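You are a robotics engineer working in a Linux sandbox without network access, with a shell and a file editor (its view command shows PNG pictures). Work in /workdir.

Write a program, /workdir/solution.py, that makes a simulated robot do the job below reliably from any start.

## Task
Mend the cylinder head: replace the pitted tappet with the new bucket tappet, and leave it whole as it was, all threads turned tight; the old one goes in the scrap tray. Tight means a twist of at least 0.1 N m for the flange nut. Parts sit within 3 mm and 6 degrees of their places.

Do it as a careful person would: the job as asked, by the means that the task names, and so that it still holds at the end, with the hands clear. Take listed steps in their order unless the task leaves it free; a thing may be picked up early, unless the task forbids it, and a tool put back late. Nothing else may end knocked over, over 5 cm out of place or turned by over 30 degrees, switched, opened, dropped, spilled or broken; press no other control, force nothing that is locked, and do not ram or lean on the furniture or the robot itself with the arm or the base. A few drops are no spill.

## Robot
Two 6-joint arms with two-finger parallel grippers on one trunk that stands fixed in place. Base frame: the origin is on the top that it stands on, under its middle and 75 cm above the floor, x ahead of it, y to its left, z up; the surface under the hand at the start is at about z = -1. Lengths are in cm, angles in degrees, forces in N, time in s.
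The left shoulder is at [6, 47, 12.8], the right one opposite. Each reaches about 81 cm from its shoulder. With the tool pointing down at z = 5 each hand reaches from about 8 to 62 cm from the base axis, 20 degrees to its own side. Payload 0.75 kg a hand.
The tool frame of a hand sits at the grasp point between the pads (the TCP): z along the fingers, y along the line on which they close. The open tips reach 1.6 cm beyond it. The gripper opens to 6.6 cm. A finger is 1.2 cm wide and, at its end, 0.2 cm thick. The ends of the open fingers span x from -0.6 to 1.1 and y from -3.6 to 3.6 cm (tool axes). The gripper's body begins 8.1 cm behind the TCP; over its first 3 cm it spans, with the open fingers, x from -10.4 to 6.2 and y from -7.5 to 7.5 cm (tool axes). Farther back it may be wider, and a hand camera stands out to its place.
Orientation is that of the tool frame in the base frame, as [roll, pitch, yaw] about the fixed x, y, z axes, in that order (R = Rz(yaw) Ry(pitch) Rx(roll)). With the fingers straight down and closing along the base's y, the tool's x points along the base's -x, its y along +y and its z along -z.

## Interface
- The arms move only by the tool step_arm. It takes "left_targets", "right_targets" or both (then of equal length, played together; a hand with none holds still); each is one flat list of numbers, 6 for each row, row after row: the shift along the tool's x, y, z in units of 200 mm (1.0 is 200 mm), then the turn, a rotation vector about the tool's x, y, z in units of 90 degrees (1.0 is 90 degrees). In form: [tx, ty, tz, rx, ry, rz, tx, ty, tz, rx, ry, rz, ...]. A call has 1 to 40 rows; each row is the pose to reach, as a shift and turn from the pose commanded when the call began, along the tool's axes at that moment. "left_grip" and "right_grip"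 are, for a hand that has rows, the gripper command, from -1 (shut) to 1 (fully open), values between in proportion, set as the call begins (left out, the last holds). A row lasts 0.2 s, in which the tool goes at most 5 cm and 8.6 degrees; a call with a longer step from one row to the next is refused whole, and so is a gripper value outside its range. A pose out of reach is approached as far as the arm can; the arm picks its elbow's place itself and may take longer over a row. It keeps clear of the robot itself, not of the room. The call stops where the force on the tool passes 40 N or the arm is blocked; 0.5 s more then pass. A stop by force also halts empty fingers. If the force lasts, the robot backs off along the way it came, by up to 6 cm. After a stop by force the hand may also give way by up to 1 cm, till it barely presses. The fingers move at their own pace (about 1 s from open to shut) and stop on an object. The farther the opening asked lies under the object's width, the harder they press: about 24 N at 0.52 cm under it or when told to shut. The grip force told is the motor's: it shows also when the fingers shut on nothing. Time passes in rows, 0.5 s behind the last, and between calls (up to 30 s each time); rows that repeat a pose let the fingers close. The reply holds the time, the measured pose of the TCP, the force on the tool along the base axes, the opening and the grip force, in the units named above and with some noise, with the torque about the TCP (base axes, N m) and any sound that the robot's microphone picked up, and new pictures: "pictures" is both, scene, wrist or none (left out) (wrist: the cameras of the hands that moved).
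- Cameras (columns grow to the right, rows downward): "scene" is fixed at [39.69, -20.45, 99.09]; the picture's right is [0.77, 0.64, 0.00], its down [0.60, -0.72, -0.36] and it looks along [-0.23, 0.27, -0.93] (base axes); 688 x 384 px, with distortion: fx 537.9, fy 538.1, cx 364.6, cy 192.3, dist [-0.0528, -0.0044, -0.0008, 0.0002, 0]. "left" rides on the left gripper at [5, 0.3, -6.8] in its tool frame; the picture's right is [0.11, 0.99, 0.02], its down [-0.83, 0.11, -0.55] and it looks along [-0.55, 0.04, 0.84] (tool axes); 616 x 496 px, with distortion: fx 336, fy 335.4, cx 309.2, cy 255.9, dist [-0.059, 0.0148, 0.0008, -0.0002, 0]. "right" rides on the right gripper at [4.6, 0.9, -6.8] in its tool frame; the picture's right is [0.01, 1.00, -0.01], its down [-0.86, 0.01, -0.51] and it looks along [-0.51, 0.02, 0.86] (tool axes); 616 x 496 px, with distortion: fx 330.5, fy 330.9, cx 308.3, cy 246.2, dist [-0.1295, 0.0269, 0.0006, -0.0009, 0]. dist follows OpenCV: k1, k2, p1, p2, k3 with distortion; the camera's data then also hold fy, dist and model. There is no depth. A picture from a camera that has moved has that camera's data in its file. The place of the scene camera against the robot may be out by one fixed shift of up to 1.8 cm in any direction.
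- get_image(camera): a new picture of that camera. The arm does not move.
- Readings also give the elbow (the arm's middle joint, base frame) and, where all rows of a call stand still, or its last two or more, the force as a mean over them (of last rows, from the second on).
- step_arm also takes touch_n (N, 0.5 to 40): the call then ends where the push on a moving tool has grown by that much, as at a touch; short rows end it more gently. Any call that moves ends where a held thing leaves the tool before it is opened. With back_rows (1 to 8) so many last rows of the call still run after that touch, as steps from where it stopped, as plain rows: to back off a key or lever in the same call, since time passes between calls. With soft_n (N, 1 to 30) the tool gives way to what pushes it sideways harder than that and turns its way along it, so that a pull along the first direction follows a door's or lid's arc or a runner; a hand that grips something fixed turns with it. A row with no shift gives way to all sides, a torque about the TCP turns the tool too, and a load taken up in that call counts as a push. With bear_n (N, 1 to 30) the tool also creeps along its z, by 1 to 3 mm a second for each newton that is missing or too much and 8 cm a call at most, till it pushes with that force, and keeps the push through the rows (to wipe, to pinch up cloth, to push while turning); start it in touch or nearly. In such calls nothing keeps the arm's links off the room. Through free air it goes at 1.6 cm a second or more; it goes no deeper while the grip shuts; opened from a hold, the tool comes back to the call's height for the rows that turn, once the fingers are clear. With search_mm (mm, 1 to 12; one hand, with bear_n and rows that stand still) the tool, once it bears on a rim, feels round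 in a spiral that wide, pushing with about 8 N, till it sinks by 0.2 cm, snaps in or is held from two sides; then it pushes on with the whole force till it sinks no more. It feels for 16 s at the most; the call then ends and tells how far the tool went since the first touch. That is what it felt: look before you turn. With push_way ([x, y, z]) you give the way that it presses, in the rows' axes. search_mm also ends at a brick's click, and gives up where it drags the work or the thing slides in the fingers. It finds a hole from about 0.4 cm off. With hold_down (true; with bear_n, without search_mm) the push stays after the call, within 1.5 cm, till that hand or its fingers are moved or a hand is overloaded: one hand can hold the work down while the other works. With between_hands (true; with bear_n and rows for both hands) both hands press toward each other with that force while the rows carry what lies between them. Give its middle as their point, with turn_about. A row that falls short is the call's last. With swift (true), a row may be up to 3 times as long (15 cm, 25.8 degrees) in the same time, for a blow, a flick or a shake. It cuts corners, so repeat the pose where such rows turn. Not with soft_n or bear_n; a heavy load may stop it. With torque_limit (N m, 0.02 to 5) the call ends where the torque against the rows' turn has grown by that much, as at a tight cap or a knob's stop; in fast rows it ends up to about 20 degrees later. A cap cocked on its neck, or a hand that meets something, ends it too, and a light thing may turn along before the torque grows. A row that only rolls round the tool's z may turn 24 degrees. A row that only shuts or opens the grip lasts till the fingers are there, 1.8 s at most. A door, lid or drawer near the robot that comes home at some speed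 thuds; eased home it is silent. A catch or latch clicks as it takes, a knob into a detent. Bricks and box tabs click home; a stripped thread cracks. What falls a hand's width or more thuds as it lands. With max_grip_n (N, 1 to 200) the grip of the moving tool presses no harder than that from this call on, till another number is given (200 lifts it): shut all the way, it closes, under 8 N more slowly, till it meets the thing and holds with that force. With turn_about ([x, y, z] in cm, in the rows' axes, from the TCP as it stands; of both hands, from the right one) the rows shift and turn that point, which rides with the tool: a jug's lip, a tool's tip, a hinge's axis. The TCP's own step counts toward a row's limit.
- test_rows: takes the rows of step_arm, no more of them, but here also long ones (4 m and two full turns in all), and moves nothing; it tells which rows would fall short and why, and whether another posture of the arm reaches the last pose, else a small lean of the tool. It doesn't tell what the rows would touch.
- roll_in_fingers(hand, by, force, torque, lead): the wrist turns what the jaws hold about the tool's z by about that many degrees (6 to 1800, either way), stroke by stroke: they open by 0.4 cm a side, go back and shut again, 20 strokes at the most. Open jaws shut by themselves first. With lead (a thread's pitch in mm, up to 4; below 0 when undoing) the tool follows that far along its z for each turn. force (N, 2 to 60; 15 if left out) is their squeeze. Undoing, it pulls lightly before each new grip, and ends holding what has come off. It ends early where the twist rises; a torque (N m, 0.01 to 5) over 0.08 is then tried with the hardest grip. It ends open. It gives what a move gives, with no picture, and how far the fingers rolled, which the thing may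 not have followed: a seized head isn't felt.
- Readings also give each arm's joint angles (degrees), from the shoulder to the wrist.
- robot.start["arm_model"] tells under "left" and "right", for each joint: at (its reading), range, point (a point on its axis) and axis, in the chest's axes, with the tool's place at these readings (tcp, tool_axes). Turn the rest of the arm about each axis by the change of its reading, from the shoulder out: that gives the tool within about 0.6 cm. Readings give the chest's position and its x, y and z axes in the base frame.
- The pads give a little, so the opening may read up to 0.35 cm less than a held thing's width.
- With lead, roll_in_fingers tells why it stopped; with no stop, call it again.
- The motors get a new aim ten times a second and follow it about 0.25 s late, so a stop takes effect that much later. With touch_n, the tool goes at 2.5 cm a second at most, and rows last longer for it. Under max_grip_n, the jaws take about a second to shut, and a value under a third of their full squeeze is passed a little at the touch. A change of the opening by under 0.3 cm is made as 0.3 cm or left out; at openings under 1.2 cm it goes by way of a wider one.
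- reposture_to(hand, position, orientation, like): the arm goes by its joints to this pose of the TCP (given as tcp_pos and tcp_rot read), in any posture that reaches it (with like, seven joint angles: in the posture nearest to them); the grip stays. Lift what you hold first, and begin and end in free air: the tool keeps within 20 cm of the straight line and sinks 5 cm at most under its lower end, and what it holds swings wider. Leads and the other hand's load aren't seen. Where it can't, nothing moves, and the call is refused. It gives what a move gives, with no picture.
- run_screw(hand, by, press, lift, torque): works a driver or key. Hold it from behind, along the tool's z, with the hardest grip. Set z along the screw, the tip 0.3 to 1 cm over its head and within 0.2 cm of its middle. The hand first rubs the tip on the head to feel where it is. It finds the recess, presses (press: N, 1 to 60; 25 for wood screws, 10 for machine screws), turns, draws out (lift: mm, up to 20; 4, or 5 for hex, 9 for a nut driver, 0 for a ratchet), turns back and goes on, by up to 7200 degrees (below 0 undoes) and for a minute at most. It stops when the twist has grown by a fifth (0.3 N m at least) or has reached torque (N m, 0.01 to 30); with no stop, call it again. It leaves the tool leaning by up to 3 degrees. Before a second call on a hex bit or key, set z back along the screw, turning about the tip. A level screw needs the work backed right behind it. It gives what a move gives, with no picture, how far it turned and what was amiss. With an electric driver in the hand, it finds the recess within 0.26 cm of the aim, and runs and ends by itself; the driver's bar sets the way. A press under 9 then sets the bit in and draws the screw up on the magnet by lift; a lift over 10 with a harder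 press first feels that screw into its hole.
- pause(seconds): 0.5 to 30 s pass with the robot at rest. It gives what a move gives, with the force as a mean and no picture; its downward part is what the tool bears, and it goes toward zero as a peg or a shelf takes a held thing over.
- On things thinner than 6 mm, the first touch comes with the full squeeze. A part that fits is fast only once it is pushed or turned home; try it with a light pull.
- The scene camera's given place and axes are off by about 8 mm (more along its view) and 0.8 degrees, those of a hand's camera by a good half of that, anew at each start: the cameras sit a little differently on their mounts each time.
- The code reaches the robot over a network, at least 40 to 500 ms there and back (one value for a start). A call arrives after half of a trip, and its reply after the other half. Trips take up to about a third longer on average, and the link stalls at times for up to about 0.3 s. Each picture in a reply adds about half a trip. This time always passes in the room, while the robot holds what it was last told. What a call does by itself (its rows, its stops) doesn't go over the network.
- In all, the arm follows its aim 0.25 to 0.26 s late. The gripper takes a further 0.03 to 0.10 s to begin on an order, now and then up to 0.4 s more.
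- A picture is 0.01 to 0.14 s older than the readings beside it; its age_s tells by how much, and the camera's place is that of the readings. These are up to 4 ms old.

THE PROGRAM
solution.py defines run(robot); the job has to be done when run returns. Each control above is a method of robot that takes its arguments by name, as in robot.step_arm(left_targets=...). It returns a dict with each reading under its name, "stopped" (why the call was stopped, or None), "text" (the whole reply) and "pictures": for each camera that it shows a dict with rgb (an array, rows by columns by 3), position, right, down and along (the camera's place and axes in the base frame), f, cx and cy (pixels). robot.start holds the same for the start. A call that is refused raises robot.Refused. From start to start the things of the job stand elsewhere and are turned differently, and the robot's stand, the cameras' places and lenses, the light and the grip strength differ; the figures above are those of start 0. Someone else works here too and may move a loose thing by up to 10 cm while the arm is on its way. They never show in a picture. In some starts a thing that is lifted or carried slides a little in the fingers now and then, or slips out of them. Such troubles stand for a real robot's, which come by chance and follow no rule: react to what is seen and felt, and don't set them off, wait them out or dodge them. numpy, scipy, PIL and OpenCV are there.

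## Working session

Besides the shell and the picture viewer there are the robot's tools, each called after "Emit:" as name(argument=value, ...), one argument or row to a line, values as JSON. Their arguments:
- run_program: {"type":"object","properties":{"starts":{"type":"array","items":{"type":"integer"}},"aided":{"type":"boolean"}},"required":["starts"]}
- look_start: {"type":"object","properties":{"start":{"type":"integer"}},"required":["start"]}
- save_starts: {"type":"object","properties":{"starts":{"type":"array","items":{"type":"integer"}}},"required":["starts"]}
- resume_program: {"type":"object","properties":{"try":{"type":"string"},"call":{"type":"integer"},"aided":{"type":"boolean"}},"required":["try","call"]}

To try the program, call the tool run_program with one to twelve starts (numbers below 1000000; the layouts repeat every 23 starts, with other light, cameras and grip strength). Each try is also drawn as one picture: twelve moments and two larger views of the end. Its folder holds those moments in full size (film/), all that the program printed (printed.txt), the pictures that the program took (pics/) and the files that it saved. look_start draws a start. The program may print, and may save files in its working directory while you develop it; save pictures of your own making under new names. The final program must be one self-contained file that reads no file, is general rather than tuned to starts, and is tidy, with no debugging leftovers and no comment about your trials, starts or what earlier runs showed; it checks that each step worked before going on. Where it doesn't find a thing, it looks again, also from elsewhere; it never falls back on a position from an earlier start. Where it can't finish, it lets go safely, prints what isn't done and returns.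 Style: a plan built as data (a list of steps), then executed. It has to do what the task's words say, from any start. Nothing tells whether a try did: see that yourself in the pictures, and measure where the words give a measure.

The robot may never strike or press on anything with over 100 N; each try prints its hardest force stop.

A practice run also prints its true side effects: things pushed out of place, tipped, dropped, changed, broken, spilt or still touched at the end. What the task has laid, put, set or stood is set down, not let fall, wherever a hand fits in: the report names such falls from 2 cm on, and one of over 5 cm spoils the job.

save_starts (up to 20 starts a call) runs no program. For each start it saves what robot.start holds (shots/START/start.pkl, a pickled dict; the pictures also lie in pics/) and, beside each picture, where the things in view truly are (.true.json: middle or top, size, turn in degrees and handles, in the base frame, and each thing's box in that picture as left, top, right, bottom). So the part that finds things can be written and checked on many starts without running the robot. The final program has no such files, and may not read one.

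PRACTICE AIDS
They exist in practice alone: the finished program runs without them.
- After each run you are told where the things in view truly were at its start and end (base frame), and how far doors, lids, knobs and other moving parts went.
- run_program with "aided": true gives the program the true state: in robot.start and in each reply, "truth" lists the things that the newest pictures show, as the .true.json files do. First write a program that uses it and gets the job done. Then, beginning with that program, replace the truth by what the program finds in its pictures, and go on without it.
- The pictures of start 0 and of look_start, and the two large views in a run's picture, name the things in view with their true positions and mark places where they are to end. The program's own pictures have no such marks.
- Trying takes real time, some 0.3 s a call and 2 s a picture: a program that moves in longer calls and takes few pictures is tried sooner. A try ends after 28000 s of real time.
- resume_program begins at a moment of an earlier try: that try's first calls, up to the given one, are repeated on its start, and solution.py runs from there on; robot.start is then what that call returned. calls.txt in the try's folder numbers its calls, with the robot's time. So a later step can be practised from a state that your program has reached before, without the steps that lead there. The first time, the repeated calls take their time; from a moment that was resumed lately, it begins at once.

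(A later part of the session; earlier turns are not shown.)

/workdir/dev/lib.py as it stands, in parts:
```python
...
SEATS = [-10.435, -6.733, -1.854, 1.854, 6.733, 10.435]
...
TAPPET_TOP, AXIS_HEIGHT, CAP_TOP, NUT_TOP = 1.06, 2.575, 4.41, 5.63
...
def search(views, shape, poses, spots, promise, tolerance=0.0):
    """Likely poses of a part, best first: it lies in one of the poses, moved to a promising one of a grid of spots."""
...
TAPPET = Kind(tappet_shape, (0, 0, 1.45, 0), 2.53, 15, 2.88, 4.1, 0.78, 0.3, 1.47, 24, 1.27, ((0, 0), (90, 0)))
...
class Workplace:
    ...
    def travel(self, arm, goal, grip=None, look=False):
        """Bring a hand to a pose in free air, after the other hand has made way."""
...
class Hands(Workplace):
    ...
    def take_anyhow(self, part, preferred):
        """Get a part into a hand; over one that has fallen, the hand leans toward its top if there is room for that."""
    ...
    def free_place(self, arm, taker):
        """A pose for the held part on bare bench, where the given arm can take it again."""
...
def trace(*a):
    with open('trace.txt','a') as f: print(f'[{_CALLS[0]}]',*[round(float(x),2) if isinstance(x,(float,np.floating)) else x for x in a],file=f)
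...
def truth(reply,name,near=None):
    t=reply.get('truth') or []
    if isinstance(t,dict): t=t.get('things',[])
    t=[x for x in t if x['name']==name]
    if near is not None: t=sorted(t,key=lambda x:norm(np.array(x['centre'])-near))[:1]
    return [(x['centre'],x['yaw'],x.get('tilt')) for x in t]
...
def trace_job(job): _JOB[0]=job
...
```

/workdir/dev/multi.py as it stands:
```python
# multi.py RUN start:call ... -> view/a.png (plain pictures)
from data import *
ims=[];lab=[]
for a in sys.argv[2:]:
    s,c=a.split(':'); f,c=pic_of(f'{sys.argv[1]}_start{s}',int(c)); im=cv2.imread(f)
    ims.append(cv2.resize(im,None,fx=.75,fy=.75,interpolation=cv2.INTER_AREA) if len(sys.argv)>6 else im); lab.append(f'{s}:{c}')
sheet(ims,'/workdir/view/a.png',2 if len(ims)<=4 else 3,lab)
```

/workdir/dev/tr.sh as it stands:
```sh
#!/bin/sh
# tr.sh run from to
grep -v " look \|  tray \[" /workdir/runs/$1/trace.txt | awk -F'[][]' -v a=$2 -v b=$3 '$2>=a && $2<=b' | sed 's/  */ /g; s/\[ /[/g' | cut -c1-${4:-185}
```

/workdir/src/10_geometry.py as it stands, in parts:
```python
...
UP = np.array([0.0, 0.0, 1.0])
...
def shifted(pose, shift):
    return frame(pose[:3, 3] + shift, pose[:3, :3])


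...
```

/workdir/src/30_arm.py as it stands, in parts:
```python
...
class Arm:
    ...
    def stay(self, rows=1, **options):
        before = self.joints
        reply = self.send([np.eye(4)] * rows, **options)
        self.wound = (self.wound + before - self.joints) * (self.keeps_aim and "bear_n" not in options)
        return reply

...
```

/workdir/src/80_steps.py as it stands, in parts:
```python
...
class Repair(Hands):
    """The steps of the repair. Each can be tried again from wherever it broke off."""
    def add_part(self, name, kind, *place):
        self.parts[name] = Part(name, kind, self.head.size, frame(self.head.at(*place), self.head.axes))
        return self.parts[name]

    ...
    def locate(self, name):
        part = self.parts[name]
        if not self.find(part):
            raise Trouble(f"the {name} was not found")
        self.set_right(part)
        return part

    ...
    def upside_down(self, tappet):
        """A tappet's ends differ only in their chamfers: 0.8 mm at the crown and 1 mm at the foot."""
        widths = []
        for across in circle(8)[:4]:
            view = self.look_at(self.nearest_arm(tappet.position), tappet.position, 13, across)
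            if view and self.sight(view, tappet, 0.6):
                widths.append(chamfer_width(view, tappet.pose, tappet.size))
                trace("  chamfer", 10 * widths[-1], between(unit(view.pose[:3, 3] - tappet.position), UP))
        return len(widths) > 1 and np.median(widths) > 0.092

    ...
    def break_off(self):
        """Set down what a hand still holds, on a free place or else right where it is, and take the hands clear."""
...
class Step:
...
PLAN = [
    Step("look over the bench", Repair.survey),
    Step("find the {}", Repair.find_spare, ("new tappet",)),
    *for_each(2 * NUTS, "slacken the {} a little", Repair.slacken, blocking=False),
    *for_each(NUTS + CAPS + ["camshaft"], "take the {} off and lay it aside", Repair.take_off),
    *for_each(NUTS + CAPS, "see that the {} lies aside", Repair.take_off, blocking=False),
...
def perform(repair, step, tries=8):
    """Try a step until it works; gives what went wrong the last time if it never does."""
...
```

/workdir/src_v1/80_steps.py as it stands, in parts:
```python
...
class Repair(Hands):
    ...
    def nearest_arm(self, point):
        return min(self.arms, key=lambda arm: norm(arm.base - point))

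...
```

```bash
cd /workdir && rm /tmp/cham.pkl; sed -i 's/np.median(widths) > 0.092/np.median(widths) > 0.094/' src/80_steps.py && cat > dev/exp16.py <<'EOF'
# development only: drop the new tappet and bring it crown up again
def _exp(robot):
    job=Repair(robot); trace_job(job)
    for step in PLAN[:2]: perform(job,step,4)
    new=job.parts['new tappet']; job.add_part('pitted tappet',TAPPET,SEATS[0],0,TAPPET_TOP)
    Repair.put_back=lambda s,n,a:trace('TEST ready',truth(s.busy.reply,'bucket tappet',new.position))
    def drop(job):
        a=job.take_anyhow(job.locate(new.name),job.nearest_arm(new.position))
        job.travel(a,shifted(job.free_place(a,a)@inv(a.in_hand),7*UP))
        with suppress(Trouble): a.stay(grip=a.opening+.6); a.stay(grip=0)
    for k in range(4):
        if perform(job,Step('drop',drop),3): break
        m=perform(job,Step('fit',Repair.fit_tappet,('new tappet','pitted tappet')),5)
        if m: trace('GAVE UP',m); break
    job.break_off()
_run=_exp
EOF
sh dev/build.sh dev/exp16.py
```

```text
(no output)
```

Emit:
run_program(
  starts=[68,24,58,60,64,46],
  aided=true,
)

```text
start 68: the program ran to its end; ended at 586 s after 178 calls; force stops 0; side effects: none; picture: runs/033_start68/film.png
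truly, at the start (base frame, cm): bucket tappet middle [14.5, 2.4, 7.9], turned -97.0 degrees; bucket tappet middle [14.1, -1.1, 7.9], turned -97.0 degrees; bucket tappet middle [0.1, -23.9, 0.4], turned -27.0 degrees; bucket tappet middle [13.2, -9.3, 7.9], turned -97.0 degrees; bucket tappet middle [12.6, -13.9, 7.9], turned -97.0 degrees; camshaft middle [13.5, -6.0, 10.7], turned -97.0 degrees; cam bearing cap middle [13.8, -3.4, 11.5], turned -97.0 degrees; cam bearing cap middle [12.9, -11.6, 11.5], turned -97.0 degrees; flange nut middle [11.8, -3.2, 12.9], turned -97.0 degrees; flange nut middle [15.9, -3.7, 12.9], turned -97.0 degrees; flange nut middle [10.8, -11.4, 12.9], turned -97.0 degrees; flange nut middle [14.9, -11.9, 13.1], turned 146.0 degrees; pitted tappet middle [13.6, -5.8, 7.9], turned -97.0 degrees; scrap tray top [17.1, -31.8, -0.4], turned 61.0 degrees; red scrap tray middle [17.1, -31.8, 0.4], turned -119.0 degrees; shampoo bottle middle [35.6, 79.5, 4.6], turned -97.0 degrees
truly, at the end (base frame, cm): bucket tappet middle [14.5, 2.4, 7.9], turned -97.0 degrees; bucket tappet middle [14.1, -1.1, 7.9], turned -97.0 degrees; bucket tappet middle [24.7, -35.5, 0.6], turned -59.0 degrees; bucket tappet middle [13.2, -9.3, 7.9], turned -97.0 degrees; bucket tappet middle [12.6, -13.9, 7.9], turned -97.0 degrees; camshaft middle [13.5, -6.0, 10.7], turned -97.0 degrees; cam bearing cap middle [13.8, -3.4, 11.5], turned -97.0 degrees; cam bearing cap middle [12.9, -11.6, 11.5], turned -97.0 degrees; flange nut middle [11.8, -3.2, 12.9], turned -97.0 degrees; flange nut middle [15.9, -3.7, 12.9], turned -97.0 degrees; flange nut middle [10.8, -11.4, 12.9], turned -97.0 degrees; flange nut middle [14.9, -11.9, 13.1], turned 146.0 degrees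; pitted tappet middle [13.6, -5.8, 7.9], turned -97.0 degrees; scrap tray top [17.0, -31.8, -0.4], turned 61.0 degrees; red scrap tray middle [17.0, -31.8, 0.4], turned -119.0 degrees; camshaft rest middle [2.6, 26.4, 1.1], turned -95.0 degrees

start 24: the program ran to its end; ended at 355 s after 95 calls; force stops 0; side effects: none; picture: runs/033_start24/film.png
truly, at the start (base frame, cm): bucket tappet middle [16.7, 4.3, 9.0], turned -97.0 degrees; bucket tappet middle [16.3, 0.6, 9.0], turned -97.0 degrees; bucket tappet middle [15.3, -7.9, 9.0], turned -97.0 degrees; bucket tappet middle [14.7, -12.7, 9.0], turned -97.0 degrees; bucket tappet middle [16.8, -25.3, 1.2], turned 155.0 degrees; camshaft middle [15.7, -4.5, 12.0], turned -97.0 degrees; cam bearing cap middle [16.0, -1.8, 12.7], turned -97.0 degrees; cam bearing cap middle [15.0, -10.3, 12.7], turned -97.0 degrees; flange nut middle [13.9, -1.5, 14.3], turned 148.0 degrees; flange nut middle [18.1, -2.0, 14.5], turned -166.0 degrees; flange nut middle [12.8, -10.1, 14.3], turned -97.0 degrees; flange nut middle [17.1, -10.6, 14.3], turned -97.0 degrees; scrap tray top [0.7, -25.6, 0.3], turned 59.0 degrees; cylinder head leaflet middle [43.4, -3.5, 13.2], turned -95.0 degrees; camshaft rest middle [7.3, 28.7, 2.1], turned -97.0 degrees; polish bottle middle [30.6, 81.8, 6.0], turned -97.0 degrees
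truly, at the end (base frame, cm): bucket tappet middle [16.7, 4.3, 9.0], turned -97.0 degrees; bucket tappet middle [16.3, 0.6, 9.0], turned -97.0 degrees; bucket tappet middle [15.3, -7.9, 9.0], turned -97.0 degrees; bucket tappet middle [14.7, -12.7, 9.0], turned -97.0 degrees; bucket tappet middle [26.0, -30.1, 1.4], turned -122.0 degrees; camshaft middle [15.7, -4.5, 12.0], turned -97.0 degrees; cam bearing cap middle [16.0, -1.8, 12.7], turned -97.0 degrees; cam bearing cap middle [15.0, -10.3, 12.7], turned -97.0 degrees; flange nut middle [13.9, -1.5, 14.3], turned 148.0 degrees; flange nut middle [18.1, -2.0, 14.5], turned -166.0 degrees; flange nut middle [12.8, -10.1, 14.3], turned -97.0 degrees; flange nut middle [17.1, -10.6, 14.3], turned -97.0 degrees; scrap tray top [0.7, -25.6, 0.3], turned 59.0 degrees; camshaft rest middle [7.3, 28.7, 2.1], turned -97.0 degrees; red scrap tray middle [0.7, -25.6, 1.1], turned -121.0 degrees; cylinder head leaflet middle [43.4, -3.5, 13.2], turned -95.0 degrees

start 58: the program ran to its end; ended at 1103 s after 278 calls; force stops 0; side effects: none; picture: runs/033_start58/film.png
truly, at the start (base frame, cm): bucket tappet middle [14.8, -7.3, 9.0], turned 102.0 degrees; bucket tappet middle [13.8, -2.5, 9.0], turned 102.0 degrees; bucket tappet middle [13.0, 1.2, 9.0], turned 102.0 degrees; bucket tappet middle [24.2, 0.3, 1.0], turned 62.0 degrees; bucket tappet middle [11.1, 9.8, 9.0], turned 102.0 degrees; camshaft middle [13.7, -2.2, 12.0], turned 102.0 degrees; cam bearing cap middle [14.3, -4.9, 12.8], turned 102.0 degrees; cam bearing cap middle [12.5, 3.7, 12.8], turned 102.0 degrees; flange nut middle [16.4, -4.4, 14.4], turned -3.0 degrees; flange nut middle [12.1, -5.4, 14.3], turned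 -133.0 degrees; flange nut middle [14.6, 4.1, 14.4], turned -14.0 degrees; flange nut middle [10.3, 3.2, 14.3], turned 102.0 degrees; pitted tappet middle [11.9, 6.1, 9.0], turned 102.0 degrees; scrap tray top [6.3, 27.1, 0.1], turned -98.0 degrees; camshaft rest middle [33.2, -30.7, 1.7], turned 68.0 degrees; red scrap tray middle [6.3, 27.1, 1.0], turned 82.0 degrees
truly, at the end (base frame, cm): bucket tappet middle [15.6, -11.0, 9.0], turned 102.0 degrees; bucket tappet middle [14.8, -7.3, 9.0], turned 102.0 degrees; bucket tappet middle [13.8, -2.5, 9.0], turned 102.0 degrees; bucket tappet middle [13.0, 1.2, 9.0], turned 102.0 degrees; bucket tappet middle [19.5, 26.8, 1.0], turned -91.0 degrees; bucket tappet middle [11.1, 9.8, 9.0], turned 102.0 degrees; camshaft middle [13.7, -2.2, 12.0], turned 102.0 degrees; cam bearing cap middle [14.3, -4.9, 12.8], turned 102.0 degrees; cam bearing cap middle [12.5, 3.7, 12.8], turned 102.0 degrees; flange nut middle [16.4, -4.4, 14.4], turned -3.0 degrees; flange nut middle [12.1, -5.4, 14.3], turned -133.0 degrees; flange nut middle [14.6, 4.1, 14.4], turned -14.0 degrees; flange nut middle [10.3, 3.2, 14.3], turned 102.0 degrees; pitted tappet middle [11.9, 6.1, 9.0], turned 102.0 degrees; scrap tray top [6.1, 27.1, 0.1], turned -99.0 degrees; camshaft rest middle [33.2, -30.7, 1.7], turned 68.0 degrees

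start 60: the program ran to its end; ended at 317 s after 70 calls; force stops 1, the hardest at 66 N; side effects: none; picture: runs/033_start60/film.png
truly, at the start (base frame, cm): bucket tappet middle [14.5, 4.6, 9.1], turned -90.0 degrees; bucket tappet middle [14.5, 0.9, 9.1], turned -90.0 degrees; bucket tappet middle [4.4, -26.4, 1.2], turned -151.0 degrees; bucket tappet middle [14.5, -7.8, 9.1], turned -90.0 degrees; bucket tappet middle [14.4, -12.8, 9.1], turned -90.0 degrees; camshaft middle [14.5, -4.4, 12.1], turned -90.0 degrees; cam bearing cap middle [14.5, -1.6, 12.9], turned -90.0 degrees; cam bearing cap middle [14.4, -10.3, 12.9], turned -90.0 degrees; flange nut middle [12.3, -1.6, 14.4], turned -90.0 degrees; flange nut middle [16.7, -1.6, 14.5], turned 116.0 degrees; flange nut middle [12.3, -10.3, 14.5], turned 109.0 degrees; flange nut middle [16.6, -10.3, 14.4], turned -90.0 degrees; scrap tray top [15.1, -28.6, 0.3], turned -13.0 degrees; red scrap tray middle [15.1, -28.6, 1.2], turned 167.0 degrees; cylinder head leaflet middle [34.9, -5.6, 14.0], turned -90.0 degrees
truly, at the end (base frame, cm):

start 64: the program ran to its end; ended at 409 s after 105 calls; force stops 0; side effects: none; picture: runs/033_start64/film.png
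truly, at the start (base frame, cm): bucket tappet middle [14.4, -4.8, 8.7], turned 88.0 degrees; bucket tappet middle [14.6, -1.0, 8.7], turned 88.0 degrees; bucket tappet middle [31.3, 18.1, 0.7], turned 122.0 degrees; camshaft middle [14.4, -4.5, 11.7], turned 88.0 degrees; cam bearing cap middle [14.3, -7.2, 12.4], turned 88.0 degrees; cam bearing cap middle [14.7, 1.5, 12.4], turned 88.0 degrees; flange nut middle [16.5, -7.3, 14.0], turned 88.0 degrees; flange nut middle [12.2, -7.2, 14.1], turned 14.0 degrees; flange nut middle [16.9, 1.4, 14.0], turned 88.0 degrees; flange nut middle [12.5, 1.6, 14.0], turned 88.0 degrees; pitted tappet middle [14.9, 7.7, 8.7], turned 88.0 degrees; scrap tray top [17.9, 27.5, -0.2], turned -82.0 degrees; red scrap tray middle [17.9, 27.5, 0.7], turned 98.0 degrees; camshaft rest middle [29.3, -35.4, 1.4], turned 80.0 degrees
truly, at the end (base frame, cm): bucket tappet middle [14.1, -13.5, 8.7], turned 88.0 degrees; bucket tappet middle [14.2, -9.7, 8.7], turned 88.0 degrees; bucket tappet middle [14.4, -4.8, 8.7], turned 88.0 degrees; bucket tappet middle [14.6, -1.0, 8.7], turned 88.0 degrees; bucket tappet middle [14.8, 4.0, 8.7], turned 88.0 degrees; bucket tappet middle [27.6, 32.2, 0.9], turned -18.0 degrees; camshaft middle [14.4, -4.5, 11.7], turned 88.0 degrees; cam bearing cap middle [14.3, -7.2, 12.4], turned 88.0 degrees; cam bearing cap middle [14.7, 1.5, 12.4], turned 88.0 degrees; flange nut middle [16.5, -7.3, 14.0], turned 88.0 degrees; flange nut middle [12.2, -7.2, 14.1], turned 14.0 degrees; flange nut middle [16.9, 1.4, 14.0], turned 88.0 degrees; flange nut middle [12.5, 1.6, 14.0], turned 88.0 degrees; pitted tappet middle [14.9, 7.7, 8.7], turned 88.0 degrees; scrap tray top [17.7, 28.2, -0.2], turned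 -81.0 degrees; camshaft rest middle [29.3, -35.4, 1.4], turned 80.0 degrees

start 46: the program ran to its end; ended at 773 s after 218 calls; force stops 0; side effects: none; picture: runs/033_start46/film.png
truly, at the start (base frame, cm): bucket tappet middle [13.3, -15.1, 7.9], turned 93.0 degrees; bucket tappet middle [13.1, -11.4, 7.9], turned 93.0 degrees; bucket tappet middle [29.9, 6.3, 0.3], turned 49.0 degrees; bucket tappet middle [12.5, 1.7, 7.9], turned 93.0 degrees; bucket tappet middle [12.4, 5.4, 7.9], turned 93.0 degrees; camshaft middle [12.9, -6.4, 10.8], turned 93.0 degrees; cam bearing cap middle [13.0, -9.1, 11.5], turned 93.0 degrees; cam bearing cap middle [12.6, -0.6, 11.5], turned 93.0 degrees; flange nut middle [15.1, -9.0, 13.2], turned -100.0 degrees; flange nut middle [10.9, -9.1, 13.1], turned -119.0 degrees; flange nut middle [14.7, -0.5, 13.0], turned 93.0 degrees; flange nut middle [10.5, -0.7, 13.0], turned 93.0 degrees; pitted tappet middle [12.7, -3.0, 7.9], turned 93.0 degrees; scrap tray top [8.6, 18.5, -0.6], turned 167.0 degrees; camshaft rest middle [24.3, -37.2, 1.1], turned 73.0 degrees; red scrap tray middle [8.6, 18.5, 0.3], turned -13.0 degrees
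truly, at the end (base frame, cm): bucket tappet middle [13.3, -15.1, 7.9], turned 93.0 degrees; bucket tappet middle [13.1, -11.4, 7.9], turned 93.0 degrees; bucket tappet middle [24.1, 17.9, 0.3], turned 125.0 degrees; bucket tappet middle [12.5, 1.7, 7.9], turned 93.0 degrees; bucket tappet middle [12.4, 5.4, 7.9], turned 93.0 degrees; camshaft middle [12.9, -6.4, 10.8], turned 93.0 degrees; cam bearing cap middle [13.0, -9.1, 11.5], turned 93.0 degrees; cam bearing cap middle [12.6, -0.6, 11.5], turned 93.0 degrees; flange nut middle [15.1, -9.0, 13.2], turned -100.0 degrees; flange nut middle [10.9, -9.1, 13.1], turned -119.0 degrees; flange nut middle [14.7, -0.5, 13.0], turned 93.0 degrees; flange nut middle [10.5, -0.7, 13.0], turned 93.0 degrees; pitted tappet middle [12.7, -3.0, 7.9], turned 93.0 degrees; scrap tray top [8.6, 18.5, -0.6], turned 167.0 degrees; camshaft rest middle [24.3, -37.2, 1.1], turned 73.0 degrees; red scrap tray middle [8.6, 18.5, 0.3], turned -13.0 degrees
```

```bash
cd /workdir && for d in runs/033_start*; do echo "== $d"; grep "chamfer\|TEST\|TROUBLE\|GAVE\|SHORT\|sight" $d/trace.txt | python3 -c "
import sys,re
t=''
for l in sys.stdin:
    if 'sight' in l:
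        m=re.search(r'ttilt (\d+)',l); t=m.group(1) if m else '?'
    elif 'chamfer' in l: print('%s/%.0f(t%s)'%(l.split()[2],float(l.split()[3]),t),end=' ')
    else: print(re.sub(' +',' ',l.strip())[:100])
"; done; sh dev/tr.sh 033_start60 36 70 150; grep -n "passed its limit" runs/033_start60/raw.txt | cut -c1-400
```

```text
== runs/033_start24
0.75/45(t0) 0.75/45(t0) 0.8/33(t0) 0.75/44(t0) [48] TEST ready [([16.3, -30.8, 1.2], 154.0, 0)]
0.96/45(t180) 1.0/33(t180) 1.02/45(t180) 0.96/45(t180) [66] TROUBLE the new tappet stands upside down
[81] TROUBLE the new tappet is no longer where it was
[86] TROUBLE the new tappet is no longer where it was
[90] TROUBLE the new tappet is no longer where it was
[94] TROUBLE the new tappet is no longer where it was
[94] GAVE UP the new tappet is no longer where it was
== runs/033_start46
1.11/43(t180) 1.0/43(t180) 0.97/43(t180) 1.01/43(t180) [51] TROUBLE the new tappet stands upside down
-2.86/42(t0) 0.76/42(t0) 0.74/42(t0) 0.78/42(t0) [87] TEST ready [([16.2, 26.6, 0.3], -26.0, 0)]
0.98/45(t180) 0.96/44(t180) 0.99/44(t180) 1.01/42(t180) [105] TROUBLE the new tappet stands upside down
[122] TROUBLE the new tappet does not stand where it was put
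[150] SHORT [-0.14 -0.08 -3.01] None
[151] SHORT [-0.1 -0.07 -2.97] None
[152] SHORT [-0.1 -0.07 -2.97] None
[152] TROUBLE the left hand does not get where it should
0.76/42(t0) 0.76/42(t0) 0.77/42(t0) 2.53/30(t0) [182] TEST ready [([23.7, 28.5, 0.3], 133.0, 0)]
0.67/42(t0) 0.76/41(t0) 0.76/42(t0) 0.79/42(t0) [201] TEST ready [([27.9, 20.4, 0.3], 130.0, 0)]
-0.5/42(t0) 0.75/42(t0) 0.74/42(t0) 0.8/42(t0) [217] TEST ready [([24.1, 17.9, 0.3], 125.0, 0)]
== runs/033_start58
1.07/40(t180) 1.14/41(t180) 1.11/39(t180) 1.11/41(t180) [46] TROUBLE the new tappet stands upside down
0.79/40(t0) 0.73/40(t0) 0.75/40(t0) 0.76/40(t0) [81] TEST ready [([19.7, 26.7, 1.0], 174.0, 0)]
0.83/40(t0) 0.77/39(t0) 0.74/39(t0) 0.75/40(t0) [101] TEST ready [([14.8, 27.5, 1.0], 175.0, 0)]
0.77/41(t0) 0.78/40(t0) 0.75/40(t0) 0.78/41(t0) [147] TEST ready [([19.8, 18.9, 1.0], -17.0, 0)]
[164] SHORT [-0.42 0.18 -1.97] None
[165] SHORT [-0.38 0.16 -1.94] None
[166] SHORT [-0.38 0.16 -1.94] None
[166] TROUBLE the left hand does not get where it should
[206] TROUBLE the new tappet was not found
1.0/40(t180) 1.08/40(t180) 1.06/40(t180) 0.98/40(t180) [242] TROUBLE the new tappet stands upside down
0.78/40(t0) 0.76/40(t0) 0.71/40(t0) 0.76/40(t0) [277] TEST ready [([19.5, 26.8, 1.0], -91.0, 0)]
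== runs/033_start60
1.07/42(t?) 1.07/41(t?) 1.07/41(t?) -1.03/8(t?) [48] TROUBLE the new tappet stands upside down
[50] TROUBLE the new tappet is no longer where it was
1.07/42(t?) 1.07/42(t?) 1.07/42(t?) -1.07/8(t?) [59] TROUBLE the new tappet stands upside down
[62] SHORT [ 0.21 -0.12 -6.72] stopped in row 20 (right hand): the force on the tool passed its limi
[63] TROUBLE the right hand does not get where it should
[66] SHORT [ 0.05 -0.09 -2.01] None
[67] SHORT [ 0.05 -0.09 -2.01] None
[68] SHORT [ 0.05 -0.09 -2.01] None
[68] TROUBLE the right hand does not get where it should
[68] GAVE UP the right hand does not get where it should
== runs/033_start64
0.97/45(t0) 0.97/45(t0) 0.87/45(t0) 0.84/46(t0) [54] TEST ready [([24.3, 11.1, 0.7], 111.0, 0)]
0.98/45(t180) 1.11/46(t180) 1.0/45(t180) 1.03/44(t180) [70] TROUBLE the new tappet stands upside down
[87] TROUBLE the new tappet is no longer where it was
[91] TROUBLE the new tappet is no longer where it was
[95] TROUBLE the new tappet is no longer where it was
[104] TROUBLE the new tappet is no longer where it was
[104] GAVE UP the new tappet is no longer where it was
== runs/033_start68
0.89/49(t0) 0.89/38(t0) 0.83/37(t0) 0.82/37(t0) [50] TEST ready [([10.1, -22.9, 0.4], 8.0, 0)]
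1.0/37(t180) 0.98/38(t180) 0.98/37(t180) 1.0/38(t180) [66] TROUBLE the new tappet stands upside down
0.84/38(t0) 0.81/38(t0) 0.84/38(t0) 0.8/37(t0) [99] TEST ready [([28.4, -35.3, 0.4], 66.0, 0)]
0.96/38(t180) 1.02/37(t180) 0.99/38(t180) 1.02/37(t180) [118] TROUBLE the new tappet stands upside down
0.83/37(t0) 0.85/37(t0) 0.86/38(t0) 0.78/38(t0) [149] TEST ready [([30.0, -35.0, 0.4], -23.0, 0)]
[161] TROUBLE the new tappet is no longer where it was
[165] TROUBLE the new tappet is no longer where it was
[169] TROUBLE the new tappet is no longer where it was
[173] TROUBLE the new tappet is no longer where it was
[177] TROUBLE the new tappet is no longer where it was
[177] GAVE UP the new tappet is no longer where it was
[36] hold new tappet at [4.03 -26.38 1.37] tilt 0.3 ERR [-0.04 0.04 -0.02] ttilt 0 score 0.71 slid [-0.02 -0. -0.02] [-0.15 -0.1 -0.05]
[37] free_place new tappet [0. -21. 2.73] -97.31 tilt 0.0 room 4.36 cost 0.09
[37] route right [-0.04 -20.7 10.49] 97.34 cost 0.02 top 10.49 8
[40] STEP fit
[41] candidate new tappet 0.36 [8.52 -21.46 0.17] 0.0
[41] route right [5.91 -24.09 6.52] -140.0 cost 0.04 top 18.84 35
[42] recognise new tappet at [8.33 -21.41 1.26] tilt 0.0 scores [(0, 0.91), (90, 0.26), (90, 0.22)]
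[42] route right [7.51 -22.16 7.67] 60.0 cost 0.08 top 13.48 38
[43] verdict new tappet at [8.28 -21.51 1.37] tilt 0.0 scores [(0, 71, 0.82), (90, -10, 0.34), (90, -16, 0.31)]
[43] route right [8.34 -21.19 7.56] 40.0 cost 0.06 top 12.56 13
[44] sight new tappet at [8.24 -21.49 1.39] tilt 0.0 score 0.74 moved [-0.04 0.02 0.02]
[44] chamfer 1.07 41.51
[44] route right [8.19 -21.16 7.59] 60.0 cost 0.07 top 16.55 17
[45] sight new tappet at [8.26 -21.51 1.37] tilt 0.0 score 0.73 moved [0.02 -0.02 -0.03]
[45] chamfer 1.07 41.43
[46] sight new tappet at [8.3 -21.52 1.35] tilt 0.0 score 0.73 moved [0.04 -0.01 -0.01]
[46] chamfer 1.07 41.27
[46] route right [5.59 -22.72 6.56] -160.0 cost 0.08 top 17.56 40
[48] sight new tappet at [8.29 -21.41 1.08] tilt 0.0 score 0.89 moved [-0.02 0.11 -0.27]
[48] chamfer -1.03 7.88
[48] TROUBLE the new tappet stands upside down
[48] STEP fit
[48] fetch new tappet right cost 0.32 yaw 45.03 lean 147.0
[48] route right [8.02 -21.67 6.2 ] 45.03 cost 0.08 top 15.2 42
[50] sight new tappet at [8.59 -21.18 1.11] tilt 180.0 score 0.48 moved [0.3 0.23 0.03]
[50] TROUBLE the new tappet is no longer where it was
[50] STEP fit
[50] route right [10.8 -17.82 18.48] 40.0 cost 0.07 top 18.48 18
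[51] candidate new tappet 0.47 [8.29 -21.41 0.17] 0.0
[51] candidate new tappet 0.06 [15.79 -17.51 9.46] 90.0
[51] candidate new tappet 0.02 [6.49 -13.61 0.17] 90.0
[51] route right [5.86 -22.65 7.08] -160.0 cost 0.06 top 18.46 39
[53] recognise new tappet at [8.31 -21.42 1.14] tilt 0.0 scores [(0, 0.88), (90, 0.27), (90, 0.28)]
[53] route right [7.48 -22.17 7.54] 60.0 cost 0.07 top 14.03 37
[54] verdict new tappet at [8.3 -21.47 1.34] tilt 0.0 scores [(0, 67, 0.8), (90, -11, 0.34), (90, -10, 0.35)]
[54] route right [8.36 -21.15 7.53] 40.0 cost 0.07 top 12.53 13
[55] sight new tappet at [8.27 -21.49 1.4 ] tilt 0.0 score 0.73 moved [-0.03 -0.02 0.06]
[55] chamfer 1.07 41.83
[55] route right [8.22 -21.16 7.59] 60.0 cost 0.07 top 16.5 17
[56] sight new tappet at [8.29 -21.53 1.36] tilt 0.0 score 0.74 moved [0.02 -0.05 -0.04]
[56] chamfer 1.07 41.59
[57] sight new tappet at [8.28 -21.51 1.35] tilt 0.0 score 0.74 moved [-0.01 0.02 -0.01]
[57] chamfer 1.07 41.61
[57] route right [5.56 -22.71 6.56] -160.0 cost 0.08 top 17.56 41
[59] sight new tappet at [8.28 -21.43 1.1 ] tilt 0.0 score 0.89 moved [0.01 0.08 -0.25]
[59] chamfer -1.07 8.11
[59] TROUBLE the new tappet stands upside down
[59] STEP fit
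[59] fetch new tappet right cost 0.37 yaw 52.53 lean 147.0
[59] route right [8.06 -21.73 6.22] 52.53 cost 0.13 top 15.22 41
[61] sight new tappet at [8.45 -21.26 1.18] tilt 180.0 score 0.62 moved [0.16 0.17 0.09]
[61] route right [8.09 -21.39 4.89] 19.02 cost 0.1 top 13.89 20
[62] SHORT [0.21 -0.12 -6.72] stopped in row 20 (right hand): the force on the tool passed its limit at 66 N (the readings are from after the stop); t
[63] TROUBLE the right hand does not get where it should
[63] STEP fit
[63] fetch new tappet right cost 0.49 yaw -115.98 lean 147.0
[63] route right [8.06 -22.05 5.99] -115.98 cost 0.47 top 22.99 58
[65] sight new tappet at [8.31 -21.4 1.14] tilt 180.0 score 0.94 moved [-0.14 -0.14 -0.04]
[65] route right [8.08 -22.25 4.53] -104.99 cost 0.69 top 13.53 15
[66] SHORT [0.05 -0.09 -2.01] None
[67] SHORT [0.05 -0.09 -2.01] None
[68] SHORT [0.05 -0.09 -2.01] None
[68] TROUBLE the right hand does not get where it should
[68] GAVE UP the right hand does not get where it should
[68] route right [24. -36. 28.] 0.0 cost 0.6 top 28.0 61
[70] END cpu 64.18
62:62 step_arm right {'right_grip': 0.24, 'pictures': 'wrist'} 264.6 [8.04, -20.47, 12.02] [179.8, 35.8, -156.7] [-1.1, -1.9, 0.8] [-0.23, -0.13, -0.2] 4.1 0.0 stopped in row 20 (right hand): the force on the tool passed its limit at 66 N (the readings are from after the stop); the commanded pose is now the measured one ['stops so far: 1, the hardest at 66 N', 'stopped in row 20 (right hand): the 
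```

```bash
cd /workdir && (sh dev/tr.sh 033_start24 78 90 170; sh dev/tr.sh 033_start64 84 95 170; sh dev/tr.sh 033_start68 156 165 170;  sh dev/tr.sh 033_start46 119 128 170) | grep -v "route\|STEP\|TROU"; sed -n '66p' runs/033_start60/raw.txt | cut -c150-420;  sed -n '150p' runs/033_start46/raw.txt | cut -c1-420; cd dev; python3 multi.py 033 24:81 24:86 64:87 64:91 68:161 68:165
```

```text
[79] recognise new tappet at [25.97 -29.9 1.56] tilt 90.0 ERR [-0.11 0.05 0.01] ttilt 90 scores [(0, 0.29), (90, 0.49), (90, 0.49)]
[80] verdict new tappet at [25.88 -29.83 1.64] tilt 90.0 ERR [-0.03 0.05 -0.02] ttilt 90 scores [(0, -14, 0.31), (90, 23, 0.53), (90, 26, 0.53)]
[80] fetch new tappet right cost 0.0 yaw -31.39 lean 57.0
[81] sight new tappet at [25.95 -29.9 1.6 ] tilt 90.0 ERR [-0.08 0.03 -0.04] ttilt 90 score 0.49 moved [0.06 -0.08 -0.04]
[82] candidate new tappet 0.23 [26.07 -29.77 0.18] 90.0
[82] candidate new tappet 0.02 [32.97 -17.47 0.18] 90.0
[83] recognise new tappet at [26.01 -29.85 1.58] tilt 90.0 ERR [-0.1 0.12 -0.01] ttilt 90 scores [(0, 0.3), (90, 0.53), (90, 0.52)]
[84] verdict new tappet at [25.88 -29.84 1.65] tilt 90.0 ERR [-0.02 0.05 -0.04] ttilt 90 scores [(0, -12, 0.32), (90, 22, 0.53), (90, 25, 0.53)]
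[84] fetch new tappet right cost 0.0 yaw -31.67 lean 57.0
[85] sight new tappet at [25.96 -29.91 1.59] tilt 90.0 ERR [-0.09 0.02 -0.04] ttilt 90 score 0.51 moved [0.08 -0.08 -0.06]
[86] sight new tappet at [25.94 -30. 1.57] tilt 90.0 ERR [-0.14 -0.06 -0.04] ttilt 90 score 0.45 moved [-0.01 -0.08 -0.03]
[87] candidate new tappet 0.24 [26.07 -29.77 0.18] 90.0
[88] recognise new tappet at [25.98 -29.86 1.57] tilt 90.0 ERR [-0.1 0.1 0.01] ttilt 90 scores [(0, 0.29), (90, 0.52), (90, 0.53)]
[89] verdict new tappet at [25.88 -29.87 1.64] tilt 90.0 ERR [-0.03 0.02 -0.02] ttilt 90 scores [(0, -15, 0.3), (90, 20, 0.52), (90, 24, 0.52)]
[89] fetch new tappet right cost 0.0 yaw -32.52 lean 57.0
[90] sight new tappet at [25.93 -29.98 1.62] tilt 90.0 ERR [-0.09 -0.05 -0.07] ttilt 90 score 0.49 moved [0.06 -0.1 -0.02]
[85] recognise new tappet at [27.66 32.24 1.05] tilt 90.0 ERR [-0.07 0.12 -0.02] ttilt 90 scores [(0, 0.3), (90, 0.56), (90, 0.57)]
[86] verdict new tappet at [27.74 32.2 1.15] tilt 90.0 ERR [-0.19 0.16 -0.02] ttilt 90 scores [(0, -17, 0.3), (90, 31, 0.54), (90, 27, 0.55)]
[86] fetch new tappet left cost 0.0 yaw 72.83 lean 57.0
[87] sight new tappet at [27.73 32.17 1.11] tilt 90.0 ERR [0.12 -0.21 0.02] ttilt 90 score 0.47 moved [-0. -0.04 -0.05]
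[88] candidate new tappet 0.18 [27.4 31.97 -0.33] 90.0
[88] candidate new tappet 0.02 [14.8 34.67 -0.33] 90.0
[89] recognise new tappet at [27.71 32.13 1.13] tilt 90.0 ERR [0.18 -0.19 -0.01] ttilt 90 scores [(0, 0.29), (90, 0.46), (90, 0.46)]
[90] verdict new tappet at [27.67 32.17 1.19] tilt 90.0 ERR [0.02 -0.17 -0.15] ttilt 90 scores [(0, -12, 0.32), (90, 20, 0.51), (90, 24, 0.51)]
[90] fetch new tappet left cost 0.0 yaw 73.37 lean 57.0
[91] sight new tappet at [27.72 32.16 1.15] tilt 90.0 ERR [0.15 -0.2 -0.01] ttilt 90 score 0.44 moved [0.07 -0.02 -0.04]
[92] candidate new tappet 0.15 [27.4 31.97 -0.33] 90.0
[93] recognise new tappet at [27.72 32.16 1.12] tilt 90.0 ERR [0.15 -0.19 -0.01] ttilt 90 scores [(0, 0.34), (90, 0.44), (90, 0.44)]
[94] verdict new tappet at [27.66 32.18 1.22] tilt 90.0 ERR [0.01 -0.16 -0.18] ttilt 90 scores [(0, -8, 0.35), (90, 19, 0.5), (90, 22, 0.5)]
[94] fetch new tappet left cost 0.0 yaw 73.19 lean 57.0
[95] sight new tappet at [27.74 32.14 1.17] tilt 90.0 ERR [0.17 -0.23 -0.02] ttilt 90 score 0.4 moved [0.09 -0.04 -0.05]
[158] candidate new tappet 0.22 [24.3 -35.44 -0.52] 90.0
[158] candidate new tappet 0.03 [21.3 -26.44 -0.52] 90.0
[158] candidate new tappet 0.03 [17.7 -36.64 -0.12] 90.0
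[159] recognise new tappet at [24.39 -35.28 0.82] tilt 90.0 ERR [0.03 -0.04 -0. ] ttilt 90 scores [(0, 0.32), (90, 0.63), (90, 0.63)]
[160] verdict new tappet at [24.38 -35.3 0.85] tilt 90.0 ERR [0.06 -0.02 -0.05] ttilt 90 scores [(0, -14, 0.32), (90, 28, 0.54), (90, 27, 0.54)]
[160] fetch new tappet right cost 1.02 yaw 31.49 lean 80.0
[161] sight new tappet at [24.37 -35.31 0.88] tilt 90.0 ERR [0.07 -0. -0.09] ttilt 90 score 0.41 moved [-0.02 0.01 0.03]
[162] candidate new tappet 0.3 [24.3 -35.14 -0.52] 90.0
[163] recognise new tappet at [24.42 -35.27 0.8 ] tilt 90.0 ERR [0.01 0.01 0.02] ttilt 90 scores [(0, 0.37), (90, 0.63), (90, 0.63)]
[164] verdict new tappet at [24.4 -35.29 0.85] tilt 90.0 ERR [0.05 0. -0.05] ttilt 90 scores [(0, -4, 0.38), (90, 29, 0.55), (90, 34, 0.55)]
[164] fetch new tappet right cost 1.02 yaw 31.21 lean 80.0
[165] sight new tappet at [24.43 -35.39 0.84] tilt 90.0 ERR [0.07 -0.1 -0.05] ttilt 90 score 0.4 moved [0.01 -0.06 -0.01]
[121] recognise new tappet at [21.01 28.32 0.23] tilt 90.0 ERR [0.13 -0.2 0.06] ttilt 90 scores [(0, 0.3), (90, 0.46), (90, 0.46)]
[122] verdict new tappet at [21.11 28.43 0.38] tilt 90.0 ERR [0.13 -0.2 -0.22] ttilt 90 scores [(0, -13, 0.32), (90, 12, 0.46), (90, 9, 0.45)]
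[123] candidate new tappet 0.16 [20.76 28.22 -1.13] 90.0
[124] recognise new tappet at [21.01 28.29 0.26] tilt 90.0 ERR [0.04 -0.22 -0. ] ttilt 90 scores [(0, 0.26), (90, 0.51), (90, 0.51)]
[125] verdict new tappet at [21.13 28.43 0.39] tilt 90.0 ERR [0.14 -0.19 -0.23] ttilt 90 scores [(0, -16, 0.29), (90, 19, 0.49), (90, 16, 0.49)]
[126] candidate new tappet 0.2 [20.96 28.22 -1.13] 90.0
[127] recognise new tappet at [20.97 28.27 0.26] tilt 90.0 ERR [-0.07 -0.23 -0.05] ttilt 90 scores [(0, 0.31), (90, 0.51), (90, 0.5)]
[128] verdict new tappet at [21.15 28.45 0.39] tilt 90.0 ERR [0.16 -0.18 -0.24] ttilt 90 scores [(0, -13, 0.32), (90, 19, 0.5), (90, 16, 0.49)]
 0.0 None ["right hand out of reach, approached as far as the arm can: row 16 (row 16: the arm would meet the robot's body; short by 2.1 cm and 0.0 degrees)", 'stops so far: 1, the hardest at 66 N']
150 step_arm left {'left_grip': 1.0, 'pictures': 'wrist'} 524.8 [8.15, 35.59, 10.73] [174.8, 21.7, -117.5] [1.6, 0.4, 5.9] [0.27, 0.1, 0.04] 6.6 0.1 None ["left hand out of reach, approached as far as the arm can: row 38 (row 38: the arm would meet the robot's body; short by 1.7 cm and 1.0 degrees)"]
```

View /workdir/view/a.png

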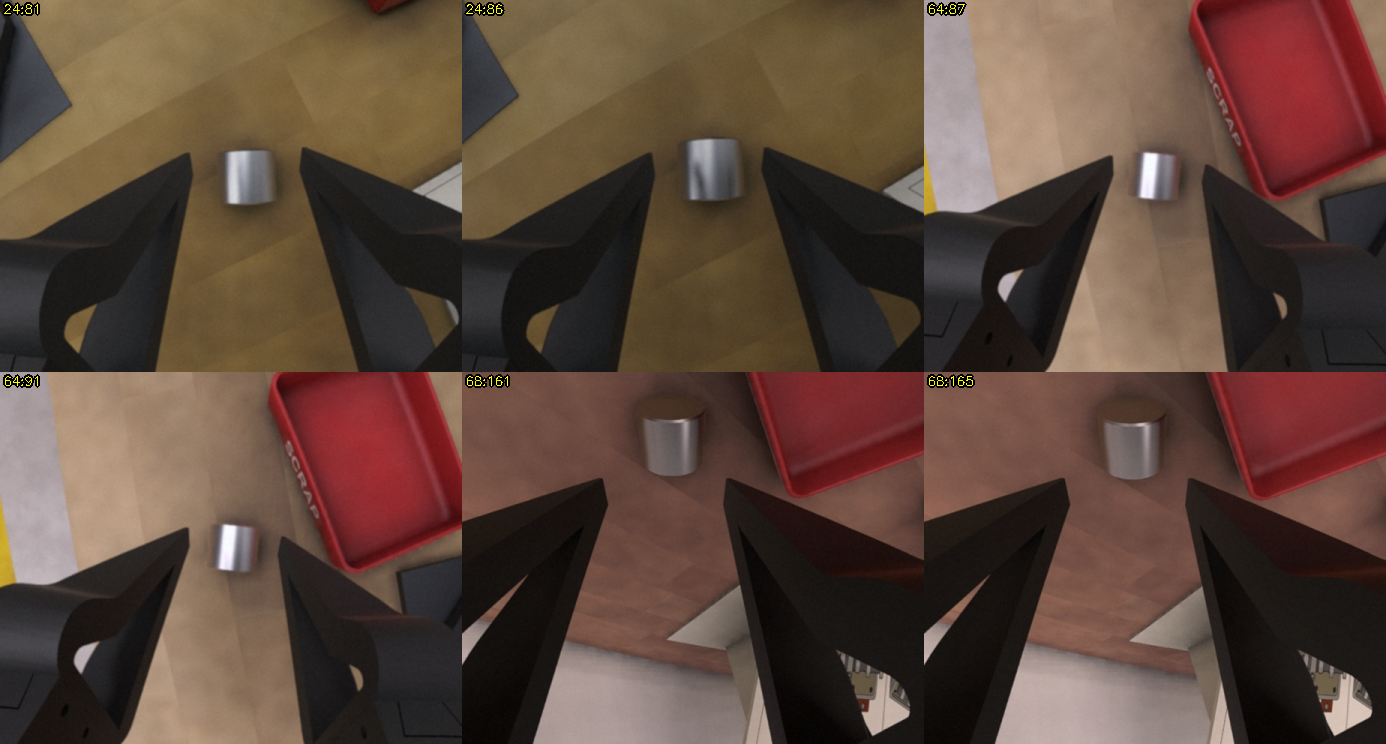

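```bash
cd /workdir && python3 - <<'EOF'
import re,glob,numpy as np
for tag in('verdict','sight','recognise'):
  T=[];F=[]
  for f in sorted(glob.glob('/workdir/runs/0[23]*_start*/trace.txt')):
    if int(f.split('/')[3][:3])<27: continue
    for l in open(f):
        m=re.search(tag+r' \w+ tappet .* tilt 90.0 ERR \[(.*?)\].*? score(s?) (.*)',l)
        if m:
            e=np.linalg.norm([float(x) for x in m.group(1).split()])
            s=max(x[-1] for x in eval(m.group(3)) if x[0]==90) if m.group(2) else float(m.group(3).split()[0])
            (T if e<.8 else F).append(s)
  print(tag,'true',len(T),np.sort(T)[:25],'false',len(F),np.sort(F)[-25:])
EOF
```

```text
verdict true 60 [0.37 0.39 0.43 0.43 0.43 0.44 0.44 0.44 0.45 0.46 0.46 0.46 0.46 0.46
 0.47 0.47 0.48 0.48 0.48 0.48 0.48 0.48 0.49 0.49 0.49] false 151 [0.51 0.51 0.51 0.52 0.53 0.53 0.53 0.53 0.54 0.55 0.55 0.55 0.55 0.57
 0.57 0.57 0.58 0.59 0.62 0.63 0.64 0.7  0.72 0.73 0.87]
sight true 54 [0.4  0.4  0.4  0.41 0.41 0.41 0.44 0.45 0.45 0.47 0.49 0.49 0.5  0.51
 0.51 0.51 0.52 0.52 0.52 0.53 0.53 0.55 0.56 0.56 0.56] false 12 [0.28 0.32 0.32 0.35 0.35 0.37 0.41 0.46 0.5  0.53 0.58 0.59]
recognise true 61 [0.35 0.38 0.39 0.43 0.44 0.44 0.44 0.44 0.45 0.46 0.46 0.46 0.46 0.46
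 0.47 0.47 0.48 0.48 0.48 0.48 0.48 0.49 0.49 0.49 0.5 ] false 224 [0.6  0.6  0.61 0.62 0.63 0.63 0.63 0.64 0.65 0.65 0.66 0.66 0.67 0.67
 0.67 0.67 0.68 0.68 0.7  0.72 0.72 0.73 0.75 0.76 0.86]
```

```bash
cd /workdir && python3 - <<'EOF'
import re,glob,numpy as np
for f in sorted(glob.glob('/workdir/runs/0[23]*_start*/trace.txt')):
    if int(f.split('/')[3][:3])<28: continue
    o=[]
    for l in open(f):
        m=re.search(r'^\[(\d+)\] +verdict (\w+) tappet (\w+ \[.*?\]) tilt 90.0 ERR \[(.*?)\].*? scores (.*)',l)
        if m:
            e=np.linalg.norm([float(x) for x in m.group(4).split()])
            s=max((x[1],x[2]) for x in eval(m.group(5)) if x[0]==90)
            if e>.8 and s[1]>.42: o.append(f"{m.group(1)}{m.group(2)[0]} {re.sub(' +',' ',m.group(3))} {s}")
    if o: print(f.split('/')[3],'; '.join(o))
EOF
```

```text
028_start58 409n home [-1.96 -4.71 0.36] (9, 0.44); 413n at [ 5.94 34.65 1.05] (48, 0.64); 421n at [ 6.52 34.53 1.07] (51, 0.63)
028_start66 360n at [22.7 4.78 0.49] (25, 0.55)
033_start58 205n at [19.24 9.97 0.98] (13, 0.46)
```

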